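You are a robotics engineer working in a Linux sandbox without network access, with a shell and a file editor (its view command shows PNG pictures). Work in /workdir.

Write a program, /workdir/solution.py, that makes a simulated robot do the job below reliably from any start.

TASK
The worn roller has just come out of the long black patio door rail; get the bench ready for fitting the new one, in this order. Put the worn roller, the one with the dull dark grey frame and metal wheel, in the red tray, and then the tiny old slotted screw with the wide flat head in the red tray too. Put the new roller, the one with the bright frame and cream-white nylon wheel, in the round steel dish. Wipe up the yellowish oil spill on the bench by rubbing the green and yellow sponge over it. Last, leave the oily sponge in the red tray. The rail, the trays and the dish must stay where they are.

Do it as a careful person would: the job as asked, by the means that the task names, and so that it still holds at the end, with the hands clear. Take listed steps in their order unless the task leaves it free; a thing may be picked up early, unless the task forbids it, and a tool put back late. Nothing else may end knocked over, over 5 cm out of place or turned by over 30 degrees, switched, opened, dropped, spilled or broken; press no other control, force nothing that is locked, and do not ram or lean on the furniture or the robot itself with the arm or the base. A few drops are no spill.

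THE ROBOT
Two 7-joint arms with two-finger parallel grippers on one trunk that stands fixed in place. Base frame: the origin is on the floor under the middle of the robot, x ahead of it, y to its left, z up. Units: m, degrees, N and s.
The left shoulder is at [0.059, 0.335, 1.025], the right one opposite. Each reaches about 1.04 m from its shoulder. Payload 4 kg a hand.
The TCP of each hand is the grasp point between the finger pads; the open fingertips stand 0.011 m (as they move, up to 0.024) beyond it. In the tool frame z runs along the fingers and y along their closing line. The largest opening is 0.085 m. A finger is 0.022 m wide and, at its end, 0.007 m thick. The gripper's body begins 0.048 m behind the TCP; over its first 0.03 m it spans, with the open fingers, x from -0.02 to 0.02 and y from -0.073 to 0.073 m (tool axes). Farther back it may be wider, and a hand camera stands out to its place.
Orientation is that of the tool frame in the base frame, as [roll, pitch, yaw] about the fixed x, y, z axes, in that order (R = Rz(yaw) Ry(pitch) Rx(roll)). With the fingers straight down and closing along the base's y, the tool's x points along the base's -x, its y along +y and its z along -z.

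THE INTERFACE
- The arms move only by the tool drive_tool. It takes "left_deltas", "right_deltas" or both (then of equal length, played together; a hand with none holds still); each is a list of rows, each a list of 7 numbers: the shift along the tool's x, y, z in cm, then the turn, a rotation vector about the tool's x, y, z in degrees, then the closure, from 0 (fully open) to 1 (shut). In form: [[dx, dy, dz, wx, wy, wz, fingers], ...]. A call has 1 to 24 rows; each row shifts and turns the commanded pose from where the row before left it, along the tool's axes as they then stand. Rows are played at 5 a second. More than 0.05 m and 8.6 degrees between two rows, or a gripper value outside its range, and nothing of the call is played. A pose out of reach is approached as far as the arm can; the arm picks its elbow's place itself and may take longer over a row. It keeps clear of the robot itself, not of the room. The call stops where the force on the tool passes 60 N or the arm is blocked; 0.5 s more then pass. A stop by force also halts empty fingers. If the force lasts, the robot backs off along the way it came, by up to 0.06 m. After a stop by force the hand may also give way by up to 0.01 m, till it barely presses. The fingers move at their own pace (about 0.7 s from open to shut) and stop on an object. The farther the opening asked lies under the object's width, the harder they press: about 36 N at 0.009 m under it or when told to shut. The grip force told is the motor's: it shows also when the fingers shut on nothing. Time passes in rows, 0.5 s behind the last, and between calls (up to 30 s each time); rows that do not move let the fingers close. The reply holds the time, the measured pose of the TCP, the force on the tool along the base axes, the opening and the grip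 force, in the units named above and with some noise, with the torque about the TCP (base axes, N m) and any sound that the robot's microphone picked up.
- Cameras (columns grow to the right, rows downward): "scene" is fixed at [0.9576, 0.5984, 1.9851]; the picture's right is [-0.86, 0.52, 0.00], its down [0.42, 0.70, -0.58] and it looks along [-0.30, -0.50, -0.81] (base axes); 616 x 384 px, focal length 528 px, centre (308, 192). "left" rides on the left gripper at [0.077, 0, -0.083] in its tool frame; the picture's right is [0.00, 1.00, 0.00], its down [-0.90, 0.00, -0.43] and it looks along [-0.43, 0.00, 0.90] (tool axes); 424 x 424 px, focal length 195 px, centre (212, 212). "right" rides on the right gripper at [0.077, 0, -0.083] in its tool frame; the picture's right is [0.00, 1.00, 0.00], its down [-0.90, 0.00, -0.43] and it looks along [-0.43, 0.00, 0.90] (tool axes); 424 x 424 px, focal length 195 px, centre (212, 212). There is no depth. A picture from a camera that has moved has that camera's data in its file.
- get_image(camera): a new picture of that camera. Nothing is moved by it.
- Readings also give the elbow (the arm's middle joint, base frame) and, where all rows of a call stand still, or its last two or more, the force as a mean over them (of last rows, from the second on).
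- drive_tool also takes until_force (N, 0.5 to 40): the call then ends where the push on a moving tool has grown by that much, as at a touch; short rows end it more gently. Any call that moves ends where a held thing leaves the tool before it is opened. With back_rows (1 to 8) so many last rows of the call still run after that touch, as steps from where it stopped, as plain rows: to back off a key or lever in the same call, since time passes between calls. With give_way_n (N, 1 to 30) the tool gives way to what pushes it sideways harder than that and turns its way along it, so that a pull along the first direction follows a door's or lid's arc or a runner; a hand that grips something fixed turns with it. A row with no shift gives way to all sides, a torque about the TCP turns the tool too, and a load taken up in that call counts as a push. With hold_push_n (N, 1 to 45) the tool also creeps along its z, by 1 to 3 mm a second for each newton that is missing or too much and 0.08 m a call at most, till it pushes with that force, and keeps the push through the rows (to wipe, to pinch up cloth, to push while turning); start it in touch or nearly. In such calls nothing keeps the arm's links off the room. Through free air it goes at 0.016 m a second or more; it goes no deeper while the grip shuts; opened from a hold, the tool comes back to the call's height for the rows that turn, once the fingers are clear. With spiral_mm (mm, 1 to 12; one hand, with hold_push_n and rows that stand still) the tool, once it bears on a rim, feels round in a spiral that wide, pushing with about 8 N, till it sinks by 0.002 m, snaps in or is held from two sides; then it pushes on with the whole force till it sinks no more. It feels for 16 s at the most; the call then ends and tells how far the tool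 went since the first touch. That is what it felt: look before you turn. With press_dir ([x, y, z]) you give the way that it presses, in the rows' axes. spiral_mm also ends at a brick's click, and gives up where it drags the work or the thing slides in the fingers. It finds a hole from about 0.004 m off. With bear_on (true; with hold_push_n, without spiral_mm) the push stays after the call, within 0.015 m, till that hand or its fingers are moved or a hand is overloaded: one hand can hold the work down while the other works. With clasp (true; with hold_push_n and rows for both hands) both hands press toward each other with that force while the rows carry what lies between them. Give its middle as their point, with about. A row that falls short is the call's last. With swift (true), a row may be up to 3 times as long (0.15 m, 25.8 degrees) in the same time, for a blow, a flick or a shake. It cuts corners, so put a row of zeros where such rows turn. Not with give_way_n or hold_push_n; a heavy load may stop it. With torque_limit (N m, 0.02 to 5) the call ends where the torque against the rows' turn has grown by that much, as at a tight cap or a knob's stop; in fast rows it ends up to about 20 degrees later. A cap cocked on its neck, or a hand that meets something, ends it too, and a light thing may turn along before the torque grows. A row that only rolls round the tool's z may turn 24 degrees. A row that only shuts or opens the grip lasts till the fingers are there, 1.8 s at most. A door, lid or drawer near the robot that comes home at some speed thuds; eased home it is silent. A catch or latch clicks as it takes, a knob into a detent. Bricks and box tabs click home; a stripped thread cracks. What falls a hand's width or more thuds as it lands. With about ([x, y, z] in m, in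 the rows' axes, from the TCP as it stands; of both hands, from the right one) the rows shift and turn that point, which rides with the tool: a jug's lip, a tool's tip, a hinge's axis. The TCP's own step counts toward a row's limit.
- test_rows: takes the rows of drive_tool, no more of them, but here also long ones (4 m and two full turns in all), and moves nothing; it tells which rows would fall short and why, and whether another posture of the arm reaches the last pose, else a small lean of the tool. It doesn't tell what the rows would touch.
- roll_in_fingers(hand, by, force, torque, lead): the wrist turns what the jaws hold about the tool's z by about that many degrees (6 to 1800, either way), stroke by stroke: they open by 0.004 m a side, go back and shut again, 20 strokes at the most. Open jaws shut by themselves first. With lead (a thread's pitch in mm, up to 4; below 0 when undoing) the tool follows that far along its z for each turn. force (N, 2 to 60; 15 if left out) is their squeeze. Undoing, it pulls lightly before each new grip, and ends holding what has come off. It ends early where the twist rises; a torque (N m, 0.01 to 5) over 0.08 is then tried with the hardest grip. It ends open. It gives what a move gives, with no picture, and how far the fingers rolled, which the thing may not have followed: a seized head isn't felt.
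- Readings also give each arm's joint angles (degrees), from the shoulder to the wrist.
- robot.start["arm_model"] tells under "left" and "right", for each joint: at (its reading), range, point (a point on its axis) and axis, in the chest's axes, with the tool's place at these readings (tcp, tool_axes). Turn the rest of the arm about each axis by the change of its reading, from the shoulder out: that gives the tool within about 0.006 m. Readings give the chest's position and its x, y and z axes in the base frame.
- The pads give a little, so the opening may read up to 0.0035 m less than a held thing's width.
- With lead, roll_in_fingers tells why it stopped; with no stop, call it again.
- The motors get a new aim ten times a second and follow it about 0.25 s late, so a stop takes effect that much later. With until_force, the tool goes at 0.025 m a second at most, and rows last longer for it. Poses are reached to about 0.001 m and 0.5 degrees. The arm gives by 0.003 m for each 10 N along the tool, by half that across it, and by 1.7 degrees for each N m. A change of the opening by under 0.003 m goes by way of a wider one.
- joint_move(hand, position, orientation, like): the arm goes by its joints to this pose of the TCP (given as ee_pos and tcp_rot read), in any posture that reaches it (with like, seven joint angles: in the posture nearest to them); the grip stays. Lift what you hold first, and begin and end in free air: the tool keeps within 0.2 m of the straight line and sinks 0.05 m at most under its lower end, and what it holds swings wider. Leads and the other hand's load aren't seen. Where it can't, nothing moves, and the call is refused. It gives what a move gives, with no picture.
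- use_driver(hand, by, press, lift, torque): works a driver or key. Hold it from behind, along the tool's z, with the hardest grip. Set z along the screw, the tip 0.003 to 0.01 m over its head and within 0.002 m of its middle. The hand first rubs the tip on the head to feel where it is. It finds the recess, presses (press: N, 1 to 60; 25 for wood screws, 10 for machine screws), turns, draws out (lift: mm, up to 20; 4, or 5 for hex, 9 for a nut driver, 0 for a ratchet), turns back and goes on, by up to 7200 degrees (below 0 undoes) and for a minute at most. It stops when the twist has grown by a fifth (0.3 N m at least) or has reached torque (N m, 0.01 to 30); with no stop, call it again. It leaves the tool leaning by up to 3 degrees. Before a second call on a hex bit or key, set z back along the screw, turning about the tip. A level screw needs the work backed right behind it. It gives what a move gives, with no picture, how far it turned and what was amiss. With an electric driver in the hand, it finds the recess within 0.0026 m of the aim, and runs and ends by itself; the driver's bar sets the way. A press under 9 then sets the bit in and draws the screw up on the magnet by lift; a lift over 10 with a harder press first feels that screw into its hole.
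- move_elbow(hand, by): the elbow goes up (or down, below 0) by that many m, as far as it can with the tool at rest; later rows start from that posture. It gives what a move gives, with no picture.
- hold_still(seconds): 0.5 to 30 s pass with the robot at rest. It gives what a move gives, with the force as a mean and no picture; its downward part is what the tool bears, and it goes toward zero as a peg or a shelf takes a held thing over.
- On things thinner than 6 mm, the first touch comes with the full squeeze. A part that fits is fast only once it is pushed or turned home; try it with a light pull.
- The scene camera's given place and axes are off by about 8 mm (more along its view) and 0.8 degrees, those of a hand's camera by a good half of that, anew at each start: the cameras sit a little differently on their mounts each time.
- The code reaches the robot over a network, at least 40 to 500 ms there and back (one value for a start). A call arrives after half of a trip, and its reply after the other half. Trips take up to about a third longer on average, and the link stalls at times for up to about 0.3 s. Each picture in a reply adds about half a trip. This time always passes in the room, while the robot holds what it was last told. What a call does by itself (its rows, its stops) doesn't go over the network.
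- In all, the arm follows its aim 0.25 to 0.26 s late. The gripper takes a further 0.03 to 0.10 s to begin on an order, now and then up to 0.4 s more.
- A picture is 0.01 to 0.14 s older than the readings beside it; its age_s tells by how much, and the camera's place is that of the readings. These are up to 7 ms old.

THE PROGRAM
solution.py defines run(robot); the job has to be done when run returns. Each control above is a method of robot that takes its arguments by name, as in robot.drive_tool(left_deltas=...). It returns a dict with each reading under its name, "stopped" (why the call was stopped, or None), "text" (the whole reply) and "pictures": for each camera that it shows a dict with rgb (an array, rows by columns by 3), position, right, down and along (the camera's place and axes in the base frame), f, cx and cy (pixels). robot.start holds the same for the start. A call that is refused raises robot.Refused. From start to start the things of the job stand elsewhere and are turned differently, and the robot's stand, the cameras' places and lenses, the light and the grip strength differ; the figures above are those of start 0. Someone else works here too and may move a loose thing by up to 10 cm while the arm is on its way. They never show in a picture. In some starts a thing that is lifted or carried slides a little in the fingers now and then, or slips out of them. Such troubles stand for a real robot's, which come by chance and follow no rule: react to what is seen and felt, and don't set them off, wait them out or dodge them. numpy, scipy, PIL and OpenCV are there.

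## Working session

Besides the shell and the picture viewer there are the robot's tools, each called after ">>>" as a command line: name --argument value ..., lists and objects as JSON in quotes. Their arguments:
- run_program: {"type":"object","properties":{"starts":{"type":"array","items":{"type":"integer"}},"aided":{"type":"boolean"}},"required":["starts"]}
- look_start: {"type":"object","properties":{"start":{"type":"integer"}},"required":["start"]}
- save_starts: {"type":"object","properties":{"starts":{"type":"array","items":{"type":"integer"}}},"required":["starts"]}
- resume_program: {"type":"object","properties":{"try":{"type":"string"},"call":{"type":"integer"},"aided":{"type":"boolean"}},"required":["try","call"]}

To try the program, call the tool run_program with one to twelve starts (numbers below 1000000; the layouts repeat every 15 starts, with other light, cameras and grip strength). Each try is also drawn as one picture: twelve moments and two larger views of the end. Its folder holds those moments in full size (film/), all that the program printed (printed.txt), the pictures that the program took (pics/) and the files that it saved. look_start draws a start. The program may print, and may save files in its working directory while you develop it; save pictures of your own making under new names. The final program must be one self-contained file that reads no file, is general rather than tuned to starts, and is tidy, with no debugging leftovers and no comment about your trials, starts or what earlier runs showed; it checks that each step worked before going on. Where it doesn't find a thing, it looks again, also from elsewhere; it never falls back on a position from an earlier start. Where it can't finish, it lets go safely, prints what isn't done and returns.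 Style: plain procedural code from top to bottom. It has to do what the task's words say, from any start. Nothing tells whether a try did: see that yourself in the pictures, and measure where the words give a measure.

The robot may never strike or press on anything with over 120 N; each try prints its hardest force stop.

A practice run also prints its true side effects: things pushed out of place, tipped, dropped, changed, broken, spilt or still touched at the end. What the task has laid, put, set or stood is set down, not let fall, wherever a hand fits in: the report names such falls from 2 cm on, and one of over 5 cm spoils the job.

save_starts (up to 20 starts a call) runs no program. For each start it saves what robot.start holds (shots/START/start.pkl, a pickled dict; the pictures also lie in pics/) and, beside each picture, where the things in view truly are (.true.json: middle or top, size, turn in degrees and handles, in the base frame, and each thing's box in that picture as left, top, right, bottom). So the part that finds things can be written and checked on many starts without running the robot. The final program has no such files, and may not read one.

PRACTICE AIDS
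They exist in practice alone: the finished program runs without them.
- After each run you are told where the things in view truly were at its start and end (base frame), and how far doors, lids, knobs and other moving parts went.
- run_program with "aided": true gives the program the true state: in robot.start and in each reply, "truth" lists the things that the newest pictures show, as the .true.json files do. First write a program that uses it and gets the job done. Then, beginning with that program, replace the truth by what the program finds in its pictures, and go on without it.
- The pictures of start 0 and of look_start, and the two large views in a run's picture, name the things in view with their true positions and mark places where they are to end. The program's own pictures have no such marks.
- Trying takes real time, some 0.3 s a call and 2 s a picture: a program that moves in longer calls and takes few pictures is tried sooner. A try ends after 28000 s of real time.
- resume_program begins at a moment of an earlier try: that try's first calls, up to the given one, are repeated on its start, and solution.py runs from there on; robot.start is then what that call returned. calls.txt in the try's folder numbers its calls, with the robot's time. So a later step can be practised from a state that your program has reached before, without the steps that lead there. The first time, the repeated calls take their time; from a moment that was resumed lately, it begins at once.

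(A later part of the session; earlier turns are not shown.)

```bash
cd /workdir; ls; wc -l src/*.py; cat src/7_task.py
```

```text
bak
bexp.sh
build.sh
cal.py
clean.py
col.py
collect.py
crop.py
dbg.py
debug.py
ed.py
ev.py
exp.py
exphead.py
mont.py
o1.py
o2.py
o3.py
ortho.py
pics
rect.py
runs
shots
solution.py
src
start0
t1.py
t10.py
t10b.py
t11.py
t12.py
t2.py
t3.py
t4.py
t5.py
t6.py
t7.py
t8.py
t8b.py
t9.py
tile.py
tr.sh
v
  224 src/1_head.py
  414 src/2_vision.py
   84 src/3_map.py
  173 src/4_motion.py
  192 src/5_plan.py
  198 src/6_look.py
  318 src/7_task.py
 1603 total
# ---------------------------------------------------------------- picking up and setting down

def lift(name, hand, way):
    """Lifts what the fingers hold, unless it proves too heavy to be the thing. Returns whether it did."""
    gripped = pose_of(hand)
    state["held"] = holding(name, hand, gripped)
    place = state["places"].pop(name)
    go(hand, shifted(gripped, 0.003 * UP + 0.015 * way), 0.006)
    if np.linalg.norm(state["robot"].hold_still(seconds=1.0)[hand + "_wrist_force"]) < HEAVIEST:
        go(hand, shifted(gripped, 0.003 * UP + HOVER * way), 0.01)
        return True
    state["held"], state["places"][name] = None, place
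    go(hand, gripped, 0.004, until_force=8)
    return False


def close_on(name, grip):
    """Goes in from the hovering pose, grips and lifts. Returns whether the thing is held."""
    hand, pose, way, wanted = grip["hand"], grip["pose"], grip["way"], GRIPS[name]
    set_opening(hand, grip["opening"])
    go(hand, shifted(pose, HOVER * way))
    bumped = go(hand, shifted(pose, 0.02 * way), 0.005, until_force=5)
    if not bumped:
        settle(hand, shifted(pose, 0.02 * way))
        bumped = go(hand, pose, 0.004, until_force=4)
    if bumped and np.linalg.norm(pose_of(hand)[:3] - pose[:3]) < 0.004:
        bumped = go(hand, shifted(pose_of(hand), 0.004 * way))
    if not bumped:
        if name == "screw" and go(hand, shifted(pose, -0.008 * UP), 0.002, until_force=3):
            go(hand, shifted(pose_of(hand), (finger_reach(0) - finger_reach(grip["opening"]) + 0.0008) * UP))
        set_opening(hand, wanted["squeeze"], 4)
        if grips_something(hand, name) and width_of(hand) < wanted["width"] + 0.01 and lift(name, hand, way):
            return True
        set_opening(hand, grip["opening"])
    go(hand, shifted(pose, HOVER * way))
    return False


def drag_nearer(name):
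    """Slides a thing that cannot be gripped where it lies, with the fingertips on its top."""
    drag = "handle" in GRIPS[name] and plan_drag(name)
    if not drag:
        raise GiveUp(f"the {name} is out of reach")
    hand, track = drag
    place = state["places"][name]
    if not seen_again(name, [look_before(name, hand, shifted(track[0], 0.07 * UP))]):
        return
    set_opening(hand, GRIPS[name]["spread"])
    go(hand, shifted(track[0], 0.015 * UP))
    settle(hand, shifted(track[0], 0.015 * UP))
    go(hand, shifted(track[0], -0.008 * UP), 0.002, until_force=3)
    sunk = (pose_of(hand)[2] - track[0][2]) * UP
    press(hand, [shifted(pose, sunk) for pose in track[:1] * 2 + track], 4)
    go(hand, shifted(track[-1], 0.05 * UP))
    set_opening(hand, WIDE_OPEN)
    expected = place["at"] + track[-1][:3] - track[0][:3]
    state["places"][name] = spot(name, [look(hand)], expected, 0.05) or search(name, expected)


def pick_up(name, target):
    """Ends with the thing in a hand. Returns where that hand is to take it."""
    views = []
    for _ in range(30):
        grip = plan_grip(name, target)
        if not grip:
            views = []
            if name == "screw":
                state["places"][name] = sweep_under_rail()
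            else:
                drag_nearer(name)
        elif len(views) < 2:
            lookout = shifted(grip["pose"], HOVER * grip["way"])
            if not views:
                lookout = shifted(lookout, 0.03 * UP - 0.035 * tool_axes(lookout)[:, 2])
            views.append(look_before(name, grip["hand"], lookout, grip["opening"]))
            views = views if seen_again(name, views) else []
        elif close_on(name, grip):
            return grip["goal"]
        else:
            views = []
    raise GiveUp(f"the {name} could not be gripped")


def set_down(pose):
    """Lowers the held thing till it rests, lets go and draws back."""
    held = state["held"]
    hand, name = held["hand"], held["name"]
    travel(hand, shifted(pose, 0.045 * UP))
    settle(hand, shifted(pose, 0.045 * UP))
    go(hand, shifted(pose, 0.012 * UP), 0.005, until_force=4) or go(hand, shifted(pose, -0.004 * UP), 0.002, until_force=3)
    here = pose_of(hand)
    place = dict(at=posed(held["foot"], here), yaw=here[3] + held["turn"], side=held["side"], score=0.0)
    state["held"] = None
    set_opening(hand, GRIPS[name]["release"], 3)
    while state["reading"][hand + "_grasp_force"] > 0.5 and state["opening"][hand] < WIDE_OPEN:
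        set_opening(hand, state["opening"][hand] + 0.004)
    state["places"][name] = place
    go(hand, shifted(here, 0.06 * UP), 0.012)


def look_past_load(point):
    """A picture of the point, taken so that the held thing does not hide it."""
    hand = state["held"]["hand"]
    pose = pose_of(hand)
    pose[2] += state["bench"] + 0.075 - posed(load_of(hand), pose)[:, 2].min()
    pose[3] = outward(hand, point) + np.clip(wrap(pose[3] - outward(hand, point)), -60, 60)
    eye = posed(CAMERA_AT, pose)
    ahead = (eye[2] - point[2]) * np.tan(np.radians(0.8 * pose[4]))
    travel(hand, shifted(pose, (point - eye - spin(pose[3]) @ [ahead, 0, 0]) * [1, 1, 0]))
    return watchful_look(hand)


def check_container(name):
    """Makes sure where the tray or the dish stands before the held thing goes into it."""
    view = look_past_load(state["places"][name]["at"] + 0.03 * UP)
    known = state["places"][name]["at"]
    if not spot(name, [view], known, 0.012):
        seen = spot(name, look_round(known, 0.26, (-80, 0, 80)), known, 0.15)
        if seen:
            note_place(name, seen)


def deliver(target):
    """Sets the held thing down in the target or, if this grip does not allow that, at a handy spot of the bench."""
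    build_map()
    if target in ("red tray", "dish"):
        check_container(target)
        build_map()
    for goal in (target, "bench"):
        pose = plan_landing(state["held"], goal)[0]
        if pose is not None:
            return set_down(pose)
    raise GiveUp(f"there is no room for the {state['held']['name']}")


def look_after(name):
    """Looks where the thing lies that was just let go."""
    hand, left_at = state["working"], state["places"][name]["at"]
    set_opening(hand, WIDE_OPEN)
    state["places"][name] = spot(name, [watchful_look(hand, name)], left_at, 0.035) or search(name, left_at)


def lies_in(name, target):
    place = state["places"][name]
    if target == "home":
        return apart(place["at"], state["home"]["at"]) < 0.03 and abs(wrap(place["yaw"] - state["home"]["yaw"])) < 18
    return container_at(place["at"]) == target


def recover():
    """After a slip: lifts the empty hand clear and finds where the thing has gone."""
    held, state["held"] = state["held"], None
    hand, name = held["hand"], held["name"]
    print(f"The {name} slipped out of the fingers.")
    here = pose_of(hand)
    go(hand, shifted(here, 0.05 * UP))
    set_opening(hand, WIDE_OPEN)
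    state["places"][name] = search(name, posed(held["foot"], here))


def move_to(name, target):
    for _ in range(7):
        try:
            deliver(target if state["held"] else pick_up(name, target))
            look_after(name)
        except Slipped:
            recover()
        if lies_in(name, target):
            return
    raise GiveUp(f"the {name} did not get to its place")


# ---------------------------------------------------------------- the job

def sweep_under_rail():
    """Borrows the screwdriver to sweep out the gap under the rail, where no finger fits. Returns the screw's place."""
    if "screwdriver" not in state["places"] or state["sweeps"] == len(SWEEP_DEPTHS):
        raise GiveUp("the screw is nowhere to be seen or cannot be got at")
    state["sweeps"] += 1
    state.setdefault("home", state["places"]["screwdriver"])
    state["places"].pop("screw", None)
    for _ in range(5):
        try:
            goal = pick_up("screwdriver", "rail")
            build_map()
            hand, poses = state["held"]["hand"], plan_sweep(state["held"])[0]
            if goal == "rail" and poses:
                sweep(hand, poses)
                break
            deliver("bench")
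        except Slipped:
            recover()
    move_to("screwdriver", "home")
    return search("screw", placed(state["places"]["rail"], [-0.06, 0])[0])


def sweep(hand, poses):
    """Feels for the bench with the screwdriver's tip, then takes the tip through the poses just above it."""
    shaft, across, _ = spin(poses[0][3] + state["held"]["turn"]).T
    travel(hand, shifted(poses[0], 0.06 * UP))
    go(hand, shifted(poses[0], 0.015 * UP), 0.008)
    for rise in np.arange(0.011, 0, -0.0015):
        go(hand, shifted(poses[0], rise * UP))
        if np.dot(state["reading"][hand + "_wrist_torque"], across) < -0.11:
            break
    rise = (pose_of(hand)[2] + 0.0015 - poses[0][2]) * UP
    for pose in poses:
        if go(hand, shifted(pose, rise), 0.004, until_force=5):
            break
    here = pose_of(hand)
    go(hand, shifted(here, shaft * np.dot(poses[0][:3] - here[:3], shaft)), 0.004)
    go(hand, shifted(pose_of(hand), 0.06 * UP), 0.008)


def find_screw():
    state["places"]["screw"] = (identify_screw(state["specks"])
                                or identify_screw(lone_specks(survey(0.22), state["centre"], SEARCH_RADIUS))
                                or sweep_under_rail())


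def rub(patch):
    """Rubs the held sponge to and fro over the patch, coming from its end."""
    held = state["held"]
    hand = held["hand"]
    build_map()
    (x, y), size, yaw = cv2.minAreaRect(patch[:, :2].astype(np.float32))
    strokes = np.array([[1.3, 0], [-1, 0], [-1, 1], [1, 1], [1, -1], [-1, -1], [-1, 0], [1, 0], [-1, 0], [0, 0]])
    best, best_cost = None, np.inf
    for scale, end, heading in product((1, 0.7, 0.4), (0, 180), range(0, 360, 15)):
        area = dict(at=np.array([x, y, state["bench"]]), yaw=yaw + 90 * (size[1] > size[0]) + end, side=1)
        corners = placed(area, strokes * scale * [max(size) / 2 + 0.012, min(size) / 3])
        poses = [carrying_pose(held, np.zeros(3), corner, heading) for corner in corners]
        if all(reachable(hand, pose) for pose in poses):
            gap = min(room(posed(hand_cloud(hand), pose) + 0.003 * UP) for pose in poses)
            cost = max(strain(hand, pose) for pose in poses) + 3 * tightness(gap - 0.005) - 60 * scale
            if cost < best_cost:
                best, best_cost = poses, cost
    if not best:
        return False
    travel(hand, shifted(best[0], 0.02 * UP))
    go(hand, shifted(best[0], -0.008 * UP), 0.003, until_force=4)
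    sunk = (pose_of(hand)[2] - best[0][2]) * UP
    press(hand, [shifted(pose, sunk) for a, b in zip(best, best[1:]) for pose in steps_between(hand, a, b, 0.012)], 6)
    go(hand, shifted(pose_of(hand), 0.05 * UP))
    return True


def oil_left():
    """The points of the spill that still show oil."""
    spill = state["spill"]
    view = look_past_load(spill.mean(0))
    drops = oil_patches(without_things([view]), spill.mean(0), 0.08, 0.00002)
    drops = [drop for drop in drops if min(apart(drop.mean(0), point) for point in spill) < 0.012]
    return np.vstack(drops + [np.zeros((0, 3))])


def wipe_spill():
    patch = state["spill"]
    for _ in range(8):
        try:
            if not state["held"]:
                pick_up("sponge", "red tray")
            if not rub(patch):
                deliver("bench")
                continue
            patch = oil_left()
            if not len(patch):
                return
        except Slipped:
            recover()
    raise GiveUp("some oil will not come off")


def check_all():
    """A last look into the tray and the dish; what has come out meanwhile goes back in."""
    for target, names in (("red tray", ("worn roller", "sponge")), ("dish", ("new roller",))):
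        look_round(state["places"][target]["at"], 0.26, (0,))
        watchful_look(state["working"])
        for name in names:
            if not lies_in(name, target):
                move_to(name, target)


def finish():
    """Sets down whatever is still held and takes the hands clear."""
    try:
        if state["held"]:
            deliver("home" if state["held"]["name"] == "screwdriver" else "bench")
    except (GiveUp, Slipped):
        state["held"] = None
    if state["working"]:
        park(state["working"])


def run(robot):
    state.clear()
    state.update(robot=robot, reading=robot.start, mount={}, bench=USUAL_BENCH_HEIGHT, places={}, map=None, held=None,
                 working=None, opening=dict.fromkeys(HANDS, WIDE_OPEN), scrap=[], sweeps=0)
    to_do = ["worn roller into the red tray", "screw into the red tray", "new roller into the dish",
             "wiping up the oil", "sponge into the red tray", "the last check"]
    try:
        get_to_know_bench()
        move_to("worn roller", "red tray")
        to_do.pop(0)
        find_screw()
        move_to("screw", "red tray")
        to_do.pop(0)
        move_to("new roller", "dish")
        to_do.pop(0)
        wipe_spill()
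        to_do.pop(0)
        move_to("sponge", "red tray")
        to_do.pop(0)
        check_all()
        print("The job is done.")
    except (GiveUp, robot.Refused) as reason:
        print(f"Stopped: {reason}. Not done: {'; '.join(to_do)}.")
    finish()
```

```bash
cd /workdir; cat src/1_head.py src/4_motion.py
```

```text
"""Clear the bench for fitting a new patio door roller.

Lengths are in m, angles in degrees. A hand's pose is [x, y, z, heading, pitch]: the heading
points to the side where the hand's camera sits, and the pitch swings the fingers that way.
A thing's place holds "at" (the middle of its foot), "yaw" and "side" (-1 if it lies turned over).
"""
from functools import lru_cache
from itertools import product

import cv2
import numpy as np
from scipy import fft, ndimage
from scipy.optimize import least_squares, minimize
from scipy.spatial.transform import Rotation

HANDS = ("right", "left")
WIDE_OPEN = 0.085
TOOL_LENGTH = 0.3095                    # from the wrist to the TCP
UPPER_ARM, FOREARM = 0.421, 0.314
LONGEST_SPAN = 0.725                    # from the shoulder to the wrist
CAMERA_AT = np.array([0.077, 0.0, -0.083])
CAMERA_AXES = np.array([[0, 1, 0], [-0.9026, 0, -0.4305], [-0.4305, 0, 0.9026]]).T
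USUAL_BENCH_HEIGHT = 0.86               # a first guess; the bench is then felt
MAP_HALF, MAP_CELL, MAP_LAYERS = 0.56, 0.002, 30
SEARCH_RADIUS = 0.45
HEAVIEST = 2.2                          # N; nothing that is to be picked up weighs as much
HOVER = 0.05                            # the last look at a thing is from this far before the grip
# Where the left camera goes for the look round (the right one mirrors it): ahead, aside, turn, pitch.
SURVEY = [(-0.2, 0.23, 45, 25), (0.02, 0.26, -45, 15), (0.21, 0.18, 0, 30), (0.01, 0.05, 60, 15), (-0.19, 0.04, -10, 35)]
SWEEP_DEPTHS = (0.018, 0.036, 0.0, 0.026)   # how far past the rail's middle the screwdriver's tip goes, sweep by sweep
UP = np.array([0.0, 0.0, 1.0])

state = {}


class GiveUp(Exception):
    """The job cannot be taken any further."""


class Slipped(Exception):
    """The held thing has left the fingers."""


# ---------------------------------------------------------------- geometry

def wrap(angle):
    return (angle + 180.0) % 360.0 - 180.0


def ramp(value, low, high):
    return np.clip((value - low) / (high - low), 0.0, 1.0)


def bearing(vector):
    return np.degrees(np.arctan2(vector[1], vector[0]))


def apart(a, b):
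    return float(np.hypot(a[0] - b[0], a[1] - b[1]))


def spin(yaw):
    c, s = np.cos(np.radians(yaw)), np.sin(np.radians(yaw))
    return np.array([[c, -s, 0], [s, c, 0], [0, 0, 1]])


def tool_axes(pose):
    c, s = np.cos(np.radians(pose[4])), np.sin(np.radians(pose[4]))
    return spin(pose[3]) @ np.array([[c, 0, s], [0, -1, 0], [s, 0, -c]])


def shifted(pose, by):
    return np.r_[pose[:3] + by, pose[3:]]


def circle(radius, x=0.0, y=0.0, first=0, last=360):
    turn = np.radians(np.linspace(first, last, 37))
    return np.c_[x + radius * np.cos(turn), y + radius * np.sin(turn)]


def rectangle(length, width):
    return np.array([[1, 1], [-1, 1], [-1, -1], [1, -1], [1, 1]]) * [length / 2, width / 2]


def along_lines(lines, step):
    """Evenly spread points on the lines, and the lines' direction (radians) at each."""
    points, directions = [], []
    for line in lines:
        legs = np.diff(line, axis=0)
        ends = np.r_[0, np.cumsum(np.hypot(*legs.T))]
        marks = np.arange(step / 2, ends[-1], step)
        points.append(np.c_[np.interp(marks, ends, line[:, 0]), np.interp(marks, ends, line[:, 1])])
        directions.append(np.arctan2(legs[:, 1], legs[:, 0])[np.searchsorted(ends, marks) - 1])
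    return np.vstack(points), np.concatenate(directions)


def placed(place, points, height=0.0):
    """Flat points in a thing's own axes, as points in the base frame."""
    points = np.atleast_2d(points) * [1, place["side"]]
    return place["at"] + np.c_[points, np.full(len(points), height)] @ spin(place["yaw"]).T


def level_grid(centre, half, cell, z):
    steps = np.arange(-round(half / cell), round(half / cell) + 1) * cell
    return np.stack(np.broadcast_arrays(centre[0] + steps, centre[1] + steps[:, None], z), -1).astype(np.float32)


# ---------------------------------------------------------------- shapes of the things and the hand

ROLLER_LINES = [
    np.array([[-27.3, 14.4], [17, 14.4], [19.5, 11.5], [20, 0.5], [27, -4], [27, -7], [12, -7.5], [7, -9],
              [3, -14], [-24, -14.2], [-27.3, -11], [-27.3, 14.4]]) / 1000,
    circle(0.0175, -0.0208, -0.0096, 112, 345),
    circle(0.0033, -0.0208, -0.0096),
    circle(0.0025, 0.013, -0.0008)]
# How red and how yellow the frame and the wheel are beside the bench.
ROLLER_HUES = {"worn roller": [[-0.055, -0.01], [0.05, 0.18]], "new roller": [[-0.01, 0.0], [0.03, 0.08]]}
SCREW_LINES = [circle(0.006), rectangle(0.011, 0.0022)]
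HANDLE_LINE = np.array([[0, 5], [-6, 12], [-13, 12], [-20, 10], [-40, 14], [-98, 14], [-105, 7], [-105, -7], [-98, -14],
                        [-40, -14], [-20, -10], [-13, -12], [-6, -12], [0, -5], [0, 5]]) / 1000
SHAFT_LENGTH = 0.105
RAIL_WIDTH, RAIL_TOP = 0.058, 0.052
RAIL_GAP = 0.024                        # the rail lies on boards this thick
RAIL_OVERHANG = 0.109                   # and stands out this far over the first one
TRAY_SIZE = np.array([0.15, 0.12])
SCRAP_HEIGHT = 0.012                    # allowed for what lies in the red tray already
LIP = 0.006                             # height of the bench's front edge
FLOOR = 0.004                           # thickness of the tray's and the dish's floor

# lines: the edges seen from above, at height "top"; tone: the colour that shows them; cell: the
# fineness of the search; span: the turn after which the thing looks the same; least: a passing score
SHAPES = {
    "red tray": dict(lines=[rectangle(*TRAY_SIZE)], top=0.030, tone="red", cell=0.002, span=180, least=0.3),
    "blue tray": dict(lines=[rectangle(0.11, 0.075)], top=0.016, tone="blue", cell=0.002, span=180, least=0.3),
    "dish": dict(lines=[circle(0.0745)], top=0.043, tone="light", cell=0.0015, span=0, least=0.2),
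    "sponge": dict(lines=[rectangle(0.09, 0.06)], top=0.031, tone="green", cell=0.002, span=180, least=0.3),
    "screwdriver": dict(lines=[HANDLE_LINE], top=0.014, tone="blue", cell=0.002, span=360, least=0.45),
    "worn roller": dict(lines=ROLLER_LINES, top=0.013, tone="light", cell=0.001, span=360, least=0.26),
    "new roller": dict(lines=ROLLER_LINES, top=0.013, tone="light", cell=0.001, span=360, least=0.285),
    "screw": dict(lines=SCREW_LINES, top=0.0155, tone="light", cell=0.0007, span=180, least=0.265),
}

# The pads close along the thing's y on the point "at", "height" over its foot, and reach "depth" under that point.
# They are told to close to "squeeze", hold nothing under "least", and let go by opening to "release".
# To slide the thing they press on the point "handle", "spread" apart.
ROLLER_GRIP = dict(at=[-0.0195, -0.0063], height=0.008, depth=0.0055, width=0.0415, squeeze=0, least=0.02, release=0.047,
                   handle=[-0.009, 0], spread=0.005)
GRIPS = {
    "worn roller": ROLLER_GRIP,
    "new roller": ROLLER_GRIP,
    "screw": dict(at=[0, 0], height=0.0075, depth=0.005, width=0.012, squeeze=0, least=0.0007, release=0.02),
    "sponge": dict(at=[0, 0], height=0.023, depth=0.009, width=0.06, squeeze=0.04, least=0.03, release=0.069,
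                   handle=[0, 0], spread=0.03),
    "screwdriver": dict(at=[-0.05, 0], height=0.014, depth=0.011, width=0.028, squeeze=0, least=0.015, release=0.036),
}


def finger_reach(width):
    """How far the fingertips stand beyond the TCP at this opening."""
    return np.sqrt(0.0575 ** 2 - (width / 2 - 0.0057) ** 2) - 0.033


def hand_parts(width):
    """The gripper as prisms along the tool's x: (first x, last x, outline in y and z)."""
    y, z = width / 2, finger_reach(width)
    finger = [
        (0.011, [[y, z], [y + 0.0075, z], [y + 0.014, z - 0.02], [y + 0.024, z - 0.038], [y, z - 0.038]]),
        (0.0135, [[y + 0.001, z - 0.037], [y + 0.024, z - 0.037], [y + 0.032, z - 0.05], [0.062 + y / 6, -0.064 - y / 2],
                  [0.035, -0.095], [0.01, -0.078]]),
        (0.0195, [[y + 0.002, z - 0.039], [y + 0.013, z - 0.039], [y + 0.013, z - 0.049], [0.02, -0.083], [0.007, -0.078]])]
    parts = [(-half, half, np.array(outline + outline[:1]) * [sign, 1]) for half, outline in finger for sign in (1, -1)]
    return parts + [(-0.032, 0.032, rectangle(0.066, 0.03) - [0, 0.078])]


BODY_PARTS = [(-0.038, 0.038, rectangle(0.076, 0.08) - [0, 0.115]),
              (-0.053, -0.03, rectangle(0.045, 0.05) - [0, 0.107]),
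              (0.05, 0.105, rectangle(0.05, 0.05) - [0, 0.095]),
              (-0.046, 0.085, rectangle(0.092, 0.06) - [0, 0.18])]


@lru_cache(maxsize=None)
def hand_points(width):
    """Points all over the gripper's skin, in the tool frame."""
    clouds = []
    for parts, step in ((hand_parts(width), 0.005), (BODY_PARTS, 0.014)):
        for first, last, outline in parts:
            ring = np.vstack([outline, along_lines([outline], step)[0]])
            for x in np.linspace(first, last, int((last - first) / step / 2) + 2):
                clouds.append(np.c_[np.full(len(ring), x), ring])
    return np.vstack(clouds)


def footprint(name):
    hull = cv2.convexHull(np.vstack(SHAPES[name]["lines"]).astype(np.float32))[:, 0].astype(float)
    return np.vstack([hull, hull[:1]])


def prisms(name):
    """The thing as upright convex prisms: (outline, bottom, top)."""
    if name == "rail":
        return [(rectangle(0.8, 0.0435) + [0.4, 0.0073], RAIL_GAP, RAIL_TOP),
                (rectangle(0.773, RAIL_WIDTH) + [0.4135, 0], RAIL_GAP, RAIL_TOP)]
    if name == "board":
        return [(rectangle(0.15, 0.165), 0, RAIL_GAP)]
    top = SHAPES[name]["top"]
    if name == "screwdriver":
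        return [(footprint(name), 0, 2 * top), (rectangle(SHAFT_LENGTH, 0.008) + [SHAFT_LENGTH / 2, 0], 0.01, 0.017)]
    return [(footprint(name), 0, top)]


def skins(name, place, step=0.005):
    """Points round the bottom and the top of each of the thing's prisms."""
    clouds = []
    for outline, bottom, top in prisms(name):
        ring = np.vstack([outline, along_lines([outline], step)[0]])
        clouds.append(np.vstack([placed(place, ring, bottom), placed(place, ring, top)]))
    return clouds


def local(place, points):
    """Points of the base frame in a thing's own axes."""
    return (points - place["at"]) @ spin(place["yaw"])


# ---------------------------------------------------------------- moving the hands

def shoulder(hand):
    reading = state["reading"]
    return np.array(reading["chest position"]) + np.array([0.059, 0.335 * side_of(hand), 0]) @ np.array(reading["chest axes"])


def side_of(hand):
    return 1 if hand == "left" else -1


def outward(hand, point):
    return bearing(point[:2] - shoulder(hand)[:2])


def nearest_hand(point):
    return min(HANDS, key=lambda hand: apart(shoulder(hand), point))


def pose_of(hand):
    axes = axes_of(hand)
    return np.r_[state["reading"][hand + "_ee_pos"], wrap(bearing(axes[:, 1]) + 90), bearing([-axes[2, 2], axes[2, 0]])]


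def axes_of(hand):
    return Rotation.from_euler("xyz", state["reading"][hand + "_tcp_rot"], degrees=True).as_matrix()


def width_of(hand):
    return float(np.clip(state["reading"][hand + "_width"], 0, WIDE_OPEN))


def load_of(hand):
    held = state["held"]
    return held["cloud"] if held and held["hand"] == hand else np.zeros((0, 3))


def grips_something(hand, name):
    return width_of(hand) > GRIPS[name]["least"] and state["reading"][hand + "_grasp_force"] > 1.2


def wrist_offset(hand, pose):
    return pose[:3] - TOOL_LENGTH * tool_axes(pose)[:, 2] - shoulder(hand)


def reachable(hand, pose):
    """Whether the arm, with its elbow up, can take this pose."""
    wrist = wrist_offset(hand, pose)
    span = np.linalg.norm(wrist)
    if not 0.3 < span < LONGEST_SPAN or abs(wrap(pose[3] - bearing(wrist))) > 158:
        return False
    ahead = wrist / span
    above = (UP - ahead * ahead[2]) / np.sqrt(1 - ahead[2] ** 2)
    droop = np.arccos((span ** 2 + FOREARM ** 2 - UPPER_ARM ** 2) / (2 * span * FOREARM))
    bend = np.degrees(np.arccos((ahead * np.cos(droop) - above * np.sin(droop)) @ tool_axes(pose)[:, 2]))
    return bend < 110


def within_reach(hand, pose):
    """The pose, drawn toward the shoulder as far as the arm's length demands."""
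    wrist = wrist_offset(hand, pose)
    allowed = np.sqrt(max(LONGEST_SPAN ** 2 - wrist[2] ** 2, 0.01))
    return shifted(pose, wrist * [1, 1, 0] * min(0.0, allowed / np.hypot(*wrist[:2]) - 1))


def steps_between(hand, start, goal, step):
    """Poses from the start to the goal; the wrist turns the way that keeps it from its stops."""
    first, last = (outward(hand, pose) for pose in (start, goal))
    change = goal - start
    change[3] = wrap(last - first) + wrap(goal[3] - last) - wrap(start[3] - first)
    count = int(max(np.linalg.norm(change[:3]) / step, np.hypot(*change[3:]) / 7.5)) + 1
    return [within_reach(hand, start + change * k / count) for k in range(1, count + 1)]


def drive(hand, poses, **options):
    """Takes the hand through the poses, one a row. Returns whether a touch or a block ended that early."""
    position, axes, rows = pose_of(hand)[:3], axes_of(hand), []
    for pose in poses:
        turn = Rotation.from_matrix(axes.T @ tool_axes(pose)).as_rotvec(degrees=True)
        shift = (pose[:3] - position) @ axes
        parts = int(max(np.linalg.norm(shift) / 0.049, np.linalg.norm(turn) / 8.5)) + 1
        rows += [np.r_[shift * 100, turn] / parts] * parts
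        position, axes = pose[:3], tool_axes(pose)
    return any(play(hand, rows[k:k + 24], **options) for k in range(0, len(rows), 24))


def play(hand, rows, **options):
    closure = 1 - state["opening"][hand] / WIDE_OPEN
    deltas = [[*map(float, row), float(closure)] for row in rows]
    state["reading"] = state["robot"].drive_tool(**{hand + "_deltas": deltas}, **options)
    held = state["held"]
    if held and held["hand"] == hand and not grips_something(hand, held["name"]):
        raise Slipped
    return state["reading"]["stopped"] is not None


def set_opening(hand, width, rows=1):
    """Opens or closes the fingers; the more rows, the more gently."""
    width = float(np.clip(width, 0, WIDE_OPEN))
    if width == state["opening"][hand]:
        return
    widths = [*np.linspace(width_of(hand), width, rows + 1)[1:], width, width]
    state["opening"][hand] = width
    state["reading"] = state["robot"].drive_tool(
        **{hand + "_deltas": [[0.0] * 6 + [float(1 - w / WIDE_OPEN)] for w in widths]})


def go(hand, goal, step=0.015, **options):
    return drive(hand, steps_between(hand, pose_of(hand), goal, step), **options)


def press(hand, poses, force):
    """Takes the hand through the poses while it bears down with this force."""
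    return drive(hand, poses, hold_push_n=force, press_dir=(-UP @ axes_of(hand)).tolist())


def settle(hand, goal):
    """Takes out what the last move has left of the way to the goal."""
    for _ in range(2):
        if np.linalg.norm(pose_of(hand)[:3] - within_reach(hand, goal)[:3]) > 0.0012:
            go(hand, goal, 0.005, until_force=6)


def hand_cloud(hand):
    return np.vstack([hand_points(round(width_of(hand), 2)), hand_points(state["opening"][hand]), load_of(hand)])


def travel(hand, goal):
    """Takes the hand to the goal, no higher over the things between than is safe."""
    if state["working"] not in (None, hand):
        park(state["working"])
    state["working"] = hand
    goal, cloud = within_reach(hand, goal), hand_cloud(hand)
    for _ in range(3):
        start = pose_of(hand)
        for cruise in min(start[2], goal[2]) + np.arange(0, 0.25, 0.01):
            first, last = (within_reach(hand, shifted(pose, UP * max(0, cruise - pose[2]))) for pose in (start, goal))
            if all(room(posed(cloud, pose) - 0.015 * UP) > 0.015 for pose in [first] + steps_between(hand, first, last, 0.015)):
                break
        poses = steps_between(hand, start, first, 0.02) + [first] if first[2] > start[2] else []
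        poses += steps_between(hand, first, last, 0.03 if len(load_of(hand)) else 0.04) + [last]
        poses += steps_between(hand, last, goal, 0.02) + [goal] if last[2] > goal[2] else []
        drive(hand, poses)
        miss = pose_of(hand) - goal
        if np.linalg.norm(miss[:3]) < 0.008 and max(abs(wrap(miss[3:]))) < 3:
            return True
    return False


def park(hand):
    point = shoulder(hand) + [0.30, 0.12 * side_of(hand), 0.14]
    travel(hand, np.r_[point, outward(hand, point), 0])
    state["working"] = None


def look(hand):
    picture = state["robot"].get_image(camera=hand)["pictures"][hand]
    return make_view(hand, picture, width_of(hand), load_of(hand))


def look_from(hand, eye, turn, best_pitch=15):
    """A picture downward from this point, or from as near to it as the hand's camera gets."""
    for back in np.arange(0, 0.8, 0.02):
        point = eye + (shoulder(hand) - eye) * [back, back, 0]
        for pitch in [*range(best_pitch, 50, 5), *range(best_pitch, -1, -5)]:
            pose = np.r_[point, outward(hand, point) + turn, pitch]
            pose = shifted(pose, -tool_axes(pose) @ CAMERA_AT)
            if reachable(hand, pose):
                travel(hand, pose)
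                return look(hand)
    return look(hand)
```

```bash
cd /workdir; cat src/5_plan.py src/3_map.py
```

```text
# ---------------------------------------------------------------- planning grips and where to set things down

def pad_pose(point, heading, pitch, width, depth):
    """The pose that has the pads' middle at the point and their lowest corner this far under it."""
    slope = np.tan(np.radians(max(pitch, 0.01)))
    front = min(depth / slope, 0.022 * np.hypot(1, slope) - depth * slope)
    corner = point - spin(heading) @ [(front - depth * slope) / 2, 0, depth]
    pose = np.r_[corner, heading, pitch]
    return shifted(pose, -tool_axes(pose) @ [-0.011, 0, finger_reach(width)])


def strain(hand, pose):
    """A cost for leaning, twisting and stretching."""
    stretch = ramp(np.linalg.norm(wrist_offset(hand, pose)), LONGEST_SPAN - 0.035, LONGEST_SPAN)
    return 0.5 * pose[4] + abs(wrap(pose[3] - outward(hand, pose))) ** 2 / 900 + 14 * stretch


def tightness(gap):
    return 80 * (1 - ramp(gap, 0.0, 0.012)) ** 3


def possible_grips(name, place):
    """All clear ways to grip the thing, the cheapest first."""
    grip = GRIPS[name]
    headings = np.arange(0, 360, 15) + state["places"]["rail"]["yaw"] if name == "screw" else place["yaw"] + np.array([0, 180])
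    point = placed(place, grip["at"], grip["height"])[0]
    grips = []
    for hand, heading, pitch in product(HANDS, headings, range(0, 63, 10 if name == "screw" else 4)):
        pose = pad_pose(point, heading, pitch, grip["width"], grip["depth"])
        if not reachable(hand, pose):
            continue
        shut_gap = room(posed(hand_points(grip["width"]), pose))
        effort = strain(hand, pose) + (abs(wrap(heading - pose_of(hand)[3])) / 20 if state["working"] == hand else 8)
        options = []
        for slack, way in product((0.028, 0.018, 0.01), (-tool_axes(pose)[:, 2], UP)):
            opening = min(grip["width"] + slack, WIDE_OPEN)
            track = np.vstack([np.outer([0, 0.01, 0.02, 0.035, HOVER], way), way * HOVER + 0.025 * UP])
            gap = min(shut_gap, room(low_part(posed(hand_points(opening), pose)) + track[:, None]).min())
            if gap > 0.003:
                options.append(dict(hand=hand, pose=pose, opening=opening, way=way,
                                    cost=effort + tightness(gap) + 800 * (0.028 - slack)))
        grips += sorted(options, key=lambda option: option["cost"])[:1]
    return sorted(grips, key=lambda option: option["cost"])


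def holding(name, hand, pose):
    """What is known of the thing once this hand has gripped it in this pose."""
    place, axes = state["places"][name], tool_axes(pose)
    return dict(name=name, hand=hand, pitch=pose[4], turn=place["yaw"] - pose[3], side=place["side"],
                foot=(place["at"] - pose[:3]) @ axes, cloud=(np.vstack(skins(name, place)) - pose[:3]) @ axes)


def carrying_pose(held, point, goal, yaw, dip=0.0):
    """The pose that has this point of the held thing at the goal, with the thing's x turned and dipping so."""
    pose = np.r_[0, 0, 0, yaw - held["turn"], held["pitch"]]
    in_tool = held["foot"] + spin(yaw) @ point @ tool_axes(pose)
    pose[4] -= dip * np.cos(np.radians(held["turn"]))
    return shifted(pose, goal - tool_axes(pose) @ in_tool)


def landing_spots(name, target, load):
    """Points where the middle of the load may come to lie, and a cost for each."""
    if target == "bench":
        spots = level_grid(state["centre"], 0.3, 0.025, state["bench"]).reshape(-1, 3).astype(float)
        spots = spots[on_bench(spots, 0.12) & (np.linalg.norm(spots - state["spill"].mean(0), axis=1) > 0.1)]
        far = np.min([np.linalg.norm(spots[:, :2] - shoulder(hand)[:2], axis=1) for hand in HANDS], axis=0)
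        return spots, 400 * np.maximum(far - 0.66, 0) + 60 * np.linalg.norm(spots - state["centre"], axis=1)
    place = state["places"][target]
    if target == "dish":
        offsets = level_grid([0, 0], 0.015, 0.005, 0).reshape(-1, 3)[:, :2]
        return placed(place, offsets, FLOOR), 600 * np.linalg.norm(offsets, axis=1)
    # The small things go to the end of the tray that holds scrap already; the other end is kept for the sponge.
    corner = np.where(sum(piece.sum(0) for piece in state["scrap"]) < 0, -1, 1)
    half = np.ptp((load @ spin(place["yaw"]))[:, :2], axis=0) / 2
    offsets = level_grid([0, 0], 0.06, 0.002, 0).reshape(-1, 3)[:, :2]
    offsets = offsets[(abs(offsets) < TRAY_SIZE / 2 - half).all(1)]
    along, across = (offsets * corner).T
    if name == "sponge":
        cost = 300 * (along + 0.04) + 300 * abs(across)
    else:
        cost = 5000 * np.maximum(0.012 + half[0] - along, 0) + 700 * abs(across - (0.036 if name == "screw" else -0.02))
    return placed(place, offsets, FLOOR), cost


def room_round(cloud, origins):
    """The cloud's distance from the nearest obstacle at each of these origins, which are on one level."""
    return room(low_part(cloud + origins[0]) - origins[0] + origins[:, None])


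def plan_landing(held, target):
    """The cheapest clear pose in which the held thing rests level in the target, and its cost."""
    hand, grip = held["hand"], GRIPS[held["name"]]
    if target == "home":
        pose = carrying_pose(held, np.zeros(3), state["home"]["at"], state["home"]["yaw"])
        return (pose, strain(hand, pose)) if apart(pose, within_reach(hand, pose)) < 0.01 else (None, np.inf)
    best, best_cost = None, np.inf
    for heading in state["places"]["red tray"]["yaw"] + np.arange(0, 360, 15):
        turned = np.r_[0, 0, 0, heading, held["pitch"]]
        load = posed(held["cloud"], turned)
        spots, costs = landing_spots(held["name"], target, load)
        origins = spots - np.r_[(load.min(0) + load.max(0))[:2] / 2, load[:, 2].min()]
        origins, costs = origins[np.argsort(costs)[:500]], np.sort(costs)[:500]
        if not any(reachable(hand, shifted(turned, origin)) for origin in origins[::20]):
            continue
        opened, shut, squeezing = (posed(hand_points(width), turned)
                                   for width in (grip["release"], grip["width"], grip["width"] - 0.005))
        gaps = room_round(np.vstack([opened, load + 0.002 * UP]), origins) - (0.012 if target == "bench" else 0)
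        least_gaps = room_round(np.vstack([shut, squeezing, load + 0.014 * UP]) + 0.004 * UP, origins)
        if (held["name"], target) == ("sponge", "red tray"):        # it is soft, and may lie over the roller's edge
            costs = np.where(least_gaps > 0.001, costs + (tightness(gaps) + tightness(least_gaps)) / 2, np.inf)
        else:
            costs = np.where(np.minimum(gaps, least_gaps) > 0.001, costs + tightness(gaps), np.inf)
        for k in np.argsort(costs)[:60]:
            pose = shifted(turned, origins[k])
            if costs[k] < best_cost and reachable(hand, pose) and reachable(hand, shifted(pose, 0.035 * UP)):
                cost = costs[k] + strain(hand, shifted(pose, 0.035 * UP))
                if cost < best_cost:
                    best, best_cost = pose, cost
    return best, best_cost


def plan_sweep(held):
    """Poses that slip the screwdriver's tip under the rail next to the board and sweep it out past the end."""
    hand, rail = held["hand"], state["places"]["rail"]
    fingers = hand_points(GRIPS["screwdriver"]["width"])
    inner, outer, clear = RAIL_OVERHANG - 0.013, -0.04, RAIL_WIDTH / 2 + 0.015
    depth = SWEEP_DEPTHS[state["sweeps"] - 1]
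    stations = [[inner, clear], [inner, -depth], [outer, -depth], [outer, clear]]
    poses = [carrying_pose(held, [SHAFT_LENGTH, 0, 0.0135], tip, rail["yaw"] - 86, 9.5) for tip in placed(rail, stations, 0.005)]
    gaps = [room(posed(fingers, pose)) for pose in poses] + [room(posed(held["cloud"], pose) + 0.003 * UP) for pose in poses[2:]]
    if all(reachable(hand, pose) for pose in poses) and min(gaps) > 0.003:
        return poses, max(strain(hand, pose) for pose in poses)
    return None, np.inf


def plan_grip(name, target):
    """The best grip with which the thing gets to the target, else one that brings it to a handier spot."""
    build_map(name)
    grips = possible_grips(name, state["places"][name])
    for goal in (target, "bench"):
        best, best_cost, tried = None, np.inf, set()
        for grip in grips:
            kind = grip["hand"], grip["pose"][4], 0 if name == "screw" else grip["pose"][3]
            if kind in tried or grip["cost"] + 0.5 * grip["pose"][4] > best_cost:
                continue
            tried.add(kind)
            held = holding(name, grip["hand"], grip["pose"])
            cost = grip["cost"] + (plan_sweep(held) if goal == "rail" else plan_landing(held, goal))[1]
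            if cost < best_cost:
                best, best_cost = dict(grip, goal=goal), cost
        if best:
            return best
    return None


def pressing_track(name, place, shift, turn):
    """Poses in which the fingertips, pressing on the thing's top, shift and turn it by so much."""
    top, opening = placed(place, GRIPS[name]["handle"], SHAPES[name]["top"])[0], GRIPS[name]["spread"]
    for pitch, offset, hand in product(range(0, 63, 6), (0, -15, 15, -30, 30), HANDS):
        heading = outward(hand, top) + offset
        first = pad_pose(top, heading, pitch, opening, 0.0005)
        last = pad_pose(top + shift, heading + turn, pitch, opening, 0.0005)
        if reachable(hand, first) and reachable(hand, last):
            track = [first] + steps_between(hand, first, last, 0.007)
            if all(room(posed(hand_points(opening), pose) - 0.004 * UP) > 0.004 for pose in track):
                return hand, track
    return None


def plan_drag(name):
    """A short slide over the bench after which the thing can be gripped well: the hand and its poses."""
    build_map(name)
    place = state["places"][name]
    slides = [(length, turn, spin(way) @ [length, 0, 0]) for length in (0, 0.03, 0.06, 0.1, 0.15)
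              for way in range(0, 360 if length else 1, 20) for turn in (0, -25, 25, -45, 45)]
    needed = min(0.008, room(skins(name, place)[0] + 0.001 * UP))
    best, best_cost = None, np.inf
    for length, turn, shift in slides:
        effort = 250 * length + 0.1 * abs(turn)
        stages = [dict(place, at=place["at"] + part * shift, yaw=place["yaw"] + part * turn) for part in np.linspace(0.2, 1, 9)]
        if (effort + 15 > best_cost or not effort or not on_bench(stages[-1]["at"], 0.06)
                or min(room(skins(name, stage)[0] + 0.001 * UP) for stage in stages) < max(needed, 0.002)):
            continue
        drag = pressing_track(name, place, shift, turn)
        if drag:
            far = 300 + 1000 * apart(stages[-1]["at"], shoulder(nearest_hand(place["at"])))
            cost = effort + min([far] + [grip["cost"] for grip in possible_grips(name, stages[-1])])
            if cost < best_cost:
                best, best_cost = drag, cost
    return best


# ---------------------------------------------------------------- the map of what is in the way

def map_grid():
    return level_grid(state["centre"], MAP_HALF, MAP_CELL, state["bench"])


def map_cells(points):
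    cells = np.round((points[..., :2] - state["centre"][:2] + MAP_HALF) / MAP_CELL)
    return np.clip(cells, 0, round(2 * MAP_HALF / MAP_CELL)).astype(np.int32)


def map_mask(points, margin=0.0):
    """The map's cells under the convex hull of the points."""
    mask = np.zeros((round(2 * MAP_HALF / MAP_CELL) + 1,) * 2, np.uint8)
    cv2.fillConvexPoly(mask, cv2.convexHull(map_cells(points)), 1)
    return cv2.dilate(mask, disc(margin / MAP_CELL)) > 0


def map_clutter(views):
    """The height of all that stands on the bench and is not one of the known things."""
    grid, places = map_grid(), state["places"]
    clear_views = without_things(views)
    height = np.zeros(grid.shape[:2], np.float32)
    for z in np.arange(0.003, 0.054, 0.005):
        other, count = share(clear_views, "other", grid + np.float32(z * UP))
        height[(other > (0.4 if z < 0.01 else 0.75)) & (count > 1)] = z + 0.003
    for name in set(places) - {"rail"}:
        height[map_mask(skins(name, places[name])[0], 0.02 if name == "board" else 0.008)] = 0
    height[map_mask(placed(places["rail"], rectangle(0.11, 0.09) + [0.04, 0]))] = 0
    height[~on_bench(grid, 0.012)] = 0
    for patch in patches(height > 0, grid, 1):
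        if np.ptp(patch, axis=0).max() < 0.02:
            height[map_mask(patch)] = 0
    height[map_mask(state["spill"], 0.006)] = 0.001
    return height


def clear_clutter(name, place):
    """A thing that was moved during the first look round was taken for clutter at its new place."""
    state["clutter"][map_mask(skins(name, place)[0], SHAPES[name]["top"] / 2) & (state["clutter"] > 0.001)] = 0


def build_map(*left_out):
    """Works out, layer by layer, how far each cell is from the nearest obstacle."""
    grid, places = map_grid(), state["places"]
    height = state["clutter"].copy()
    for name in set(places) - {"rail", *left_out}:
        x, y, _ = np.moveaxis(local(places[name], grid), -1, 0)
        if name == "red tray":
            inset = np.minimum(TRAY_SIZE[0] / 2 - abs(x), TRAY_SIZE[1] / 2 - abs(y))
            height = np.maximum(height, np.interp(inset, [-0.001, 0.004], [0.03, 0.03], left=0, right=FLOOR))
        elif name == "dish":
            height = np.maximum(height, np.interp(np.hypot(x, y), [0.048, 0.069, 0.077], [FLOOR, 0.043, 0.043], right=0))
        else:
            for skin in skins(name, places[name]):
                height = np.maximum(height, map_mask(skin) * (skin[:, 2].max() - state["bench"]))
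    for skin in scrap_skins():
        height[map_mask(skin, 0.002)] = SCRAP_HEIGHT
    height = np.maximum(height, LIP * ~on_bench(grid, 0.0))
    under_rail = np.any([map_mask(skin) for skin in skins("rail", places["rail"])], axis=0)
    layers = [np.zeros(height.shape, np.float32)]
    for z in np.arange(MAP_LAYERS) * MAP_CELL:
        solid = (height > z + 1e-4) | (under_rail & (RAIL_GAP - 0.003 < z < RAIL_TOP - 1e-4))
        layers.append(np.minimum(cv2.distanceTransform((~solid).astype(np.uint8), cv2.DIST_L2, 5), 100) * MAP_CELL)
    state["map"] = np.array(layers + [layers[0] + 0.2])


def room(points):
    """The least level distance from a cloud of points (or from each of several) to an obstacle."""
    if state["map"] is None:
        return np.where(points[..., 2].min(-1) > state["bench"] + 0.1, 0.2, 0.0)
    cells = map_cells(points)
    layers = np.clip((points[..., 2] - state["bench"]) // MAP_CELL + 1, 0, MAP_LAYERS + 1).astype(int)
    return state["map"][layers, cells[..., 1], cells[..., 0]].min(-1, initial=0.2)


def posed(cloud, pose):
    return pose[:3] + cloud @ tool_axes(pose).T


def low_part(points):
    return points[points[:, 2] < state["bench"] + MAP_LAYERS * MAP_CELL]
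```

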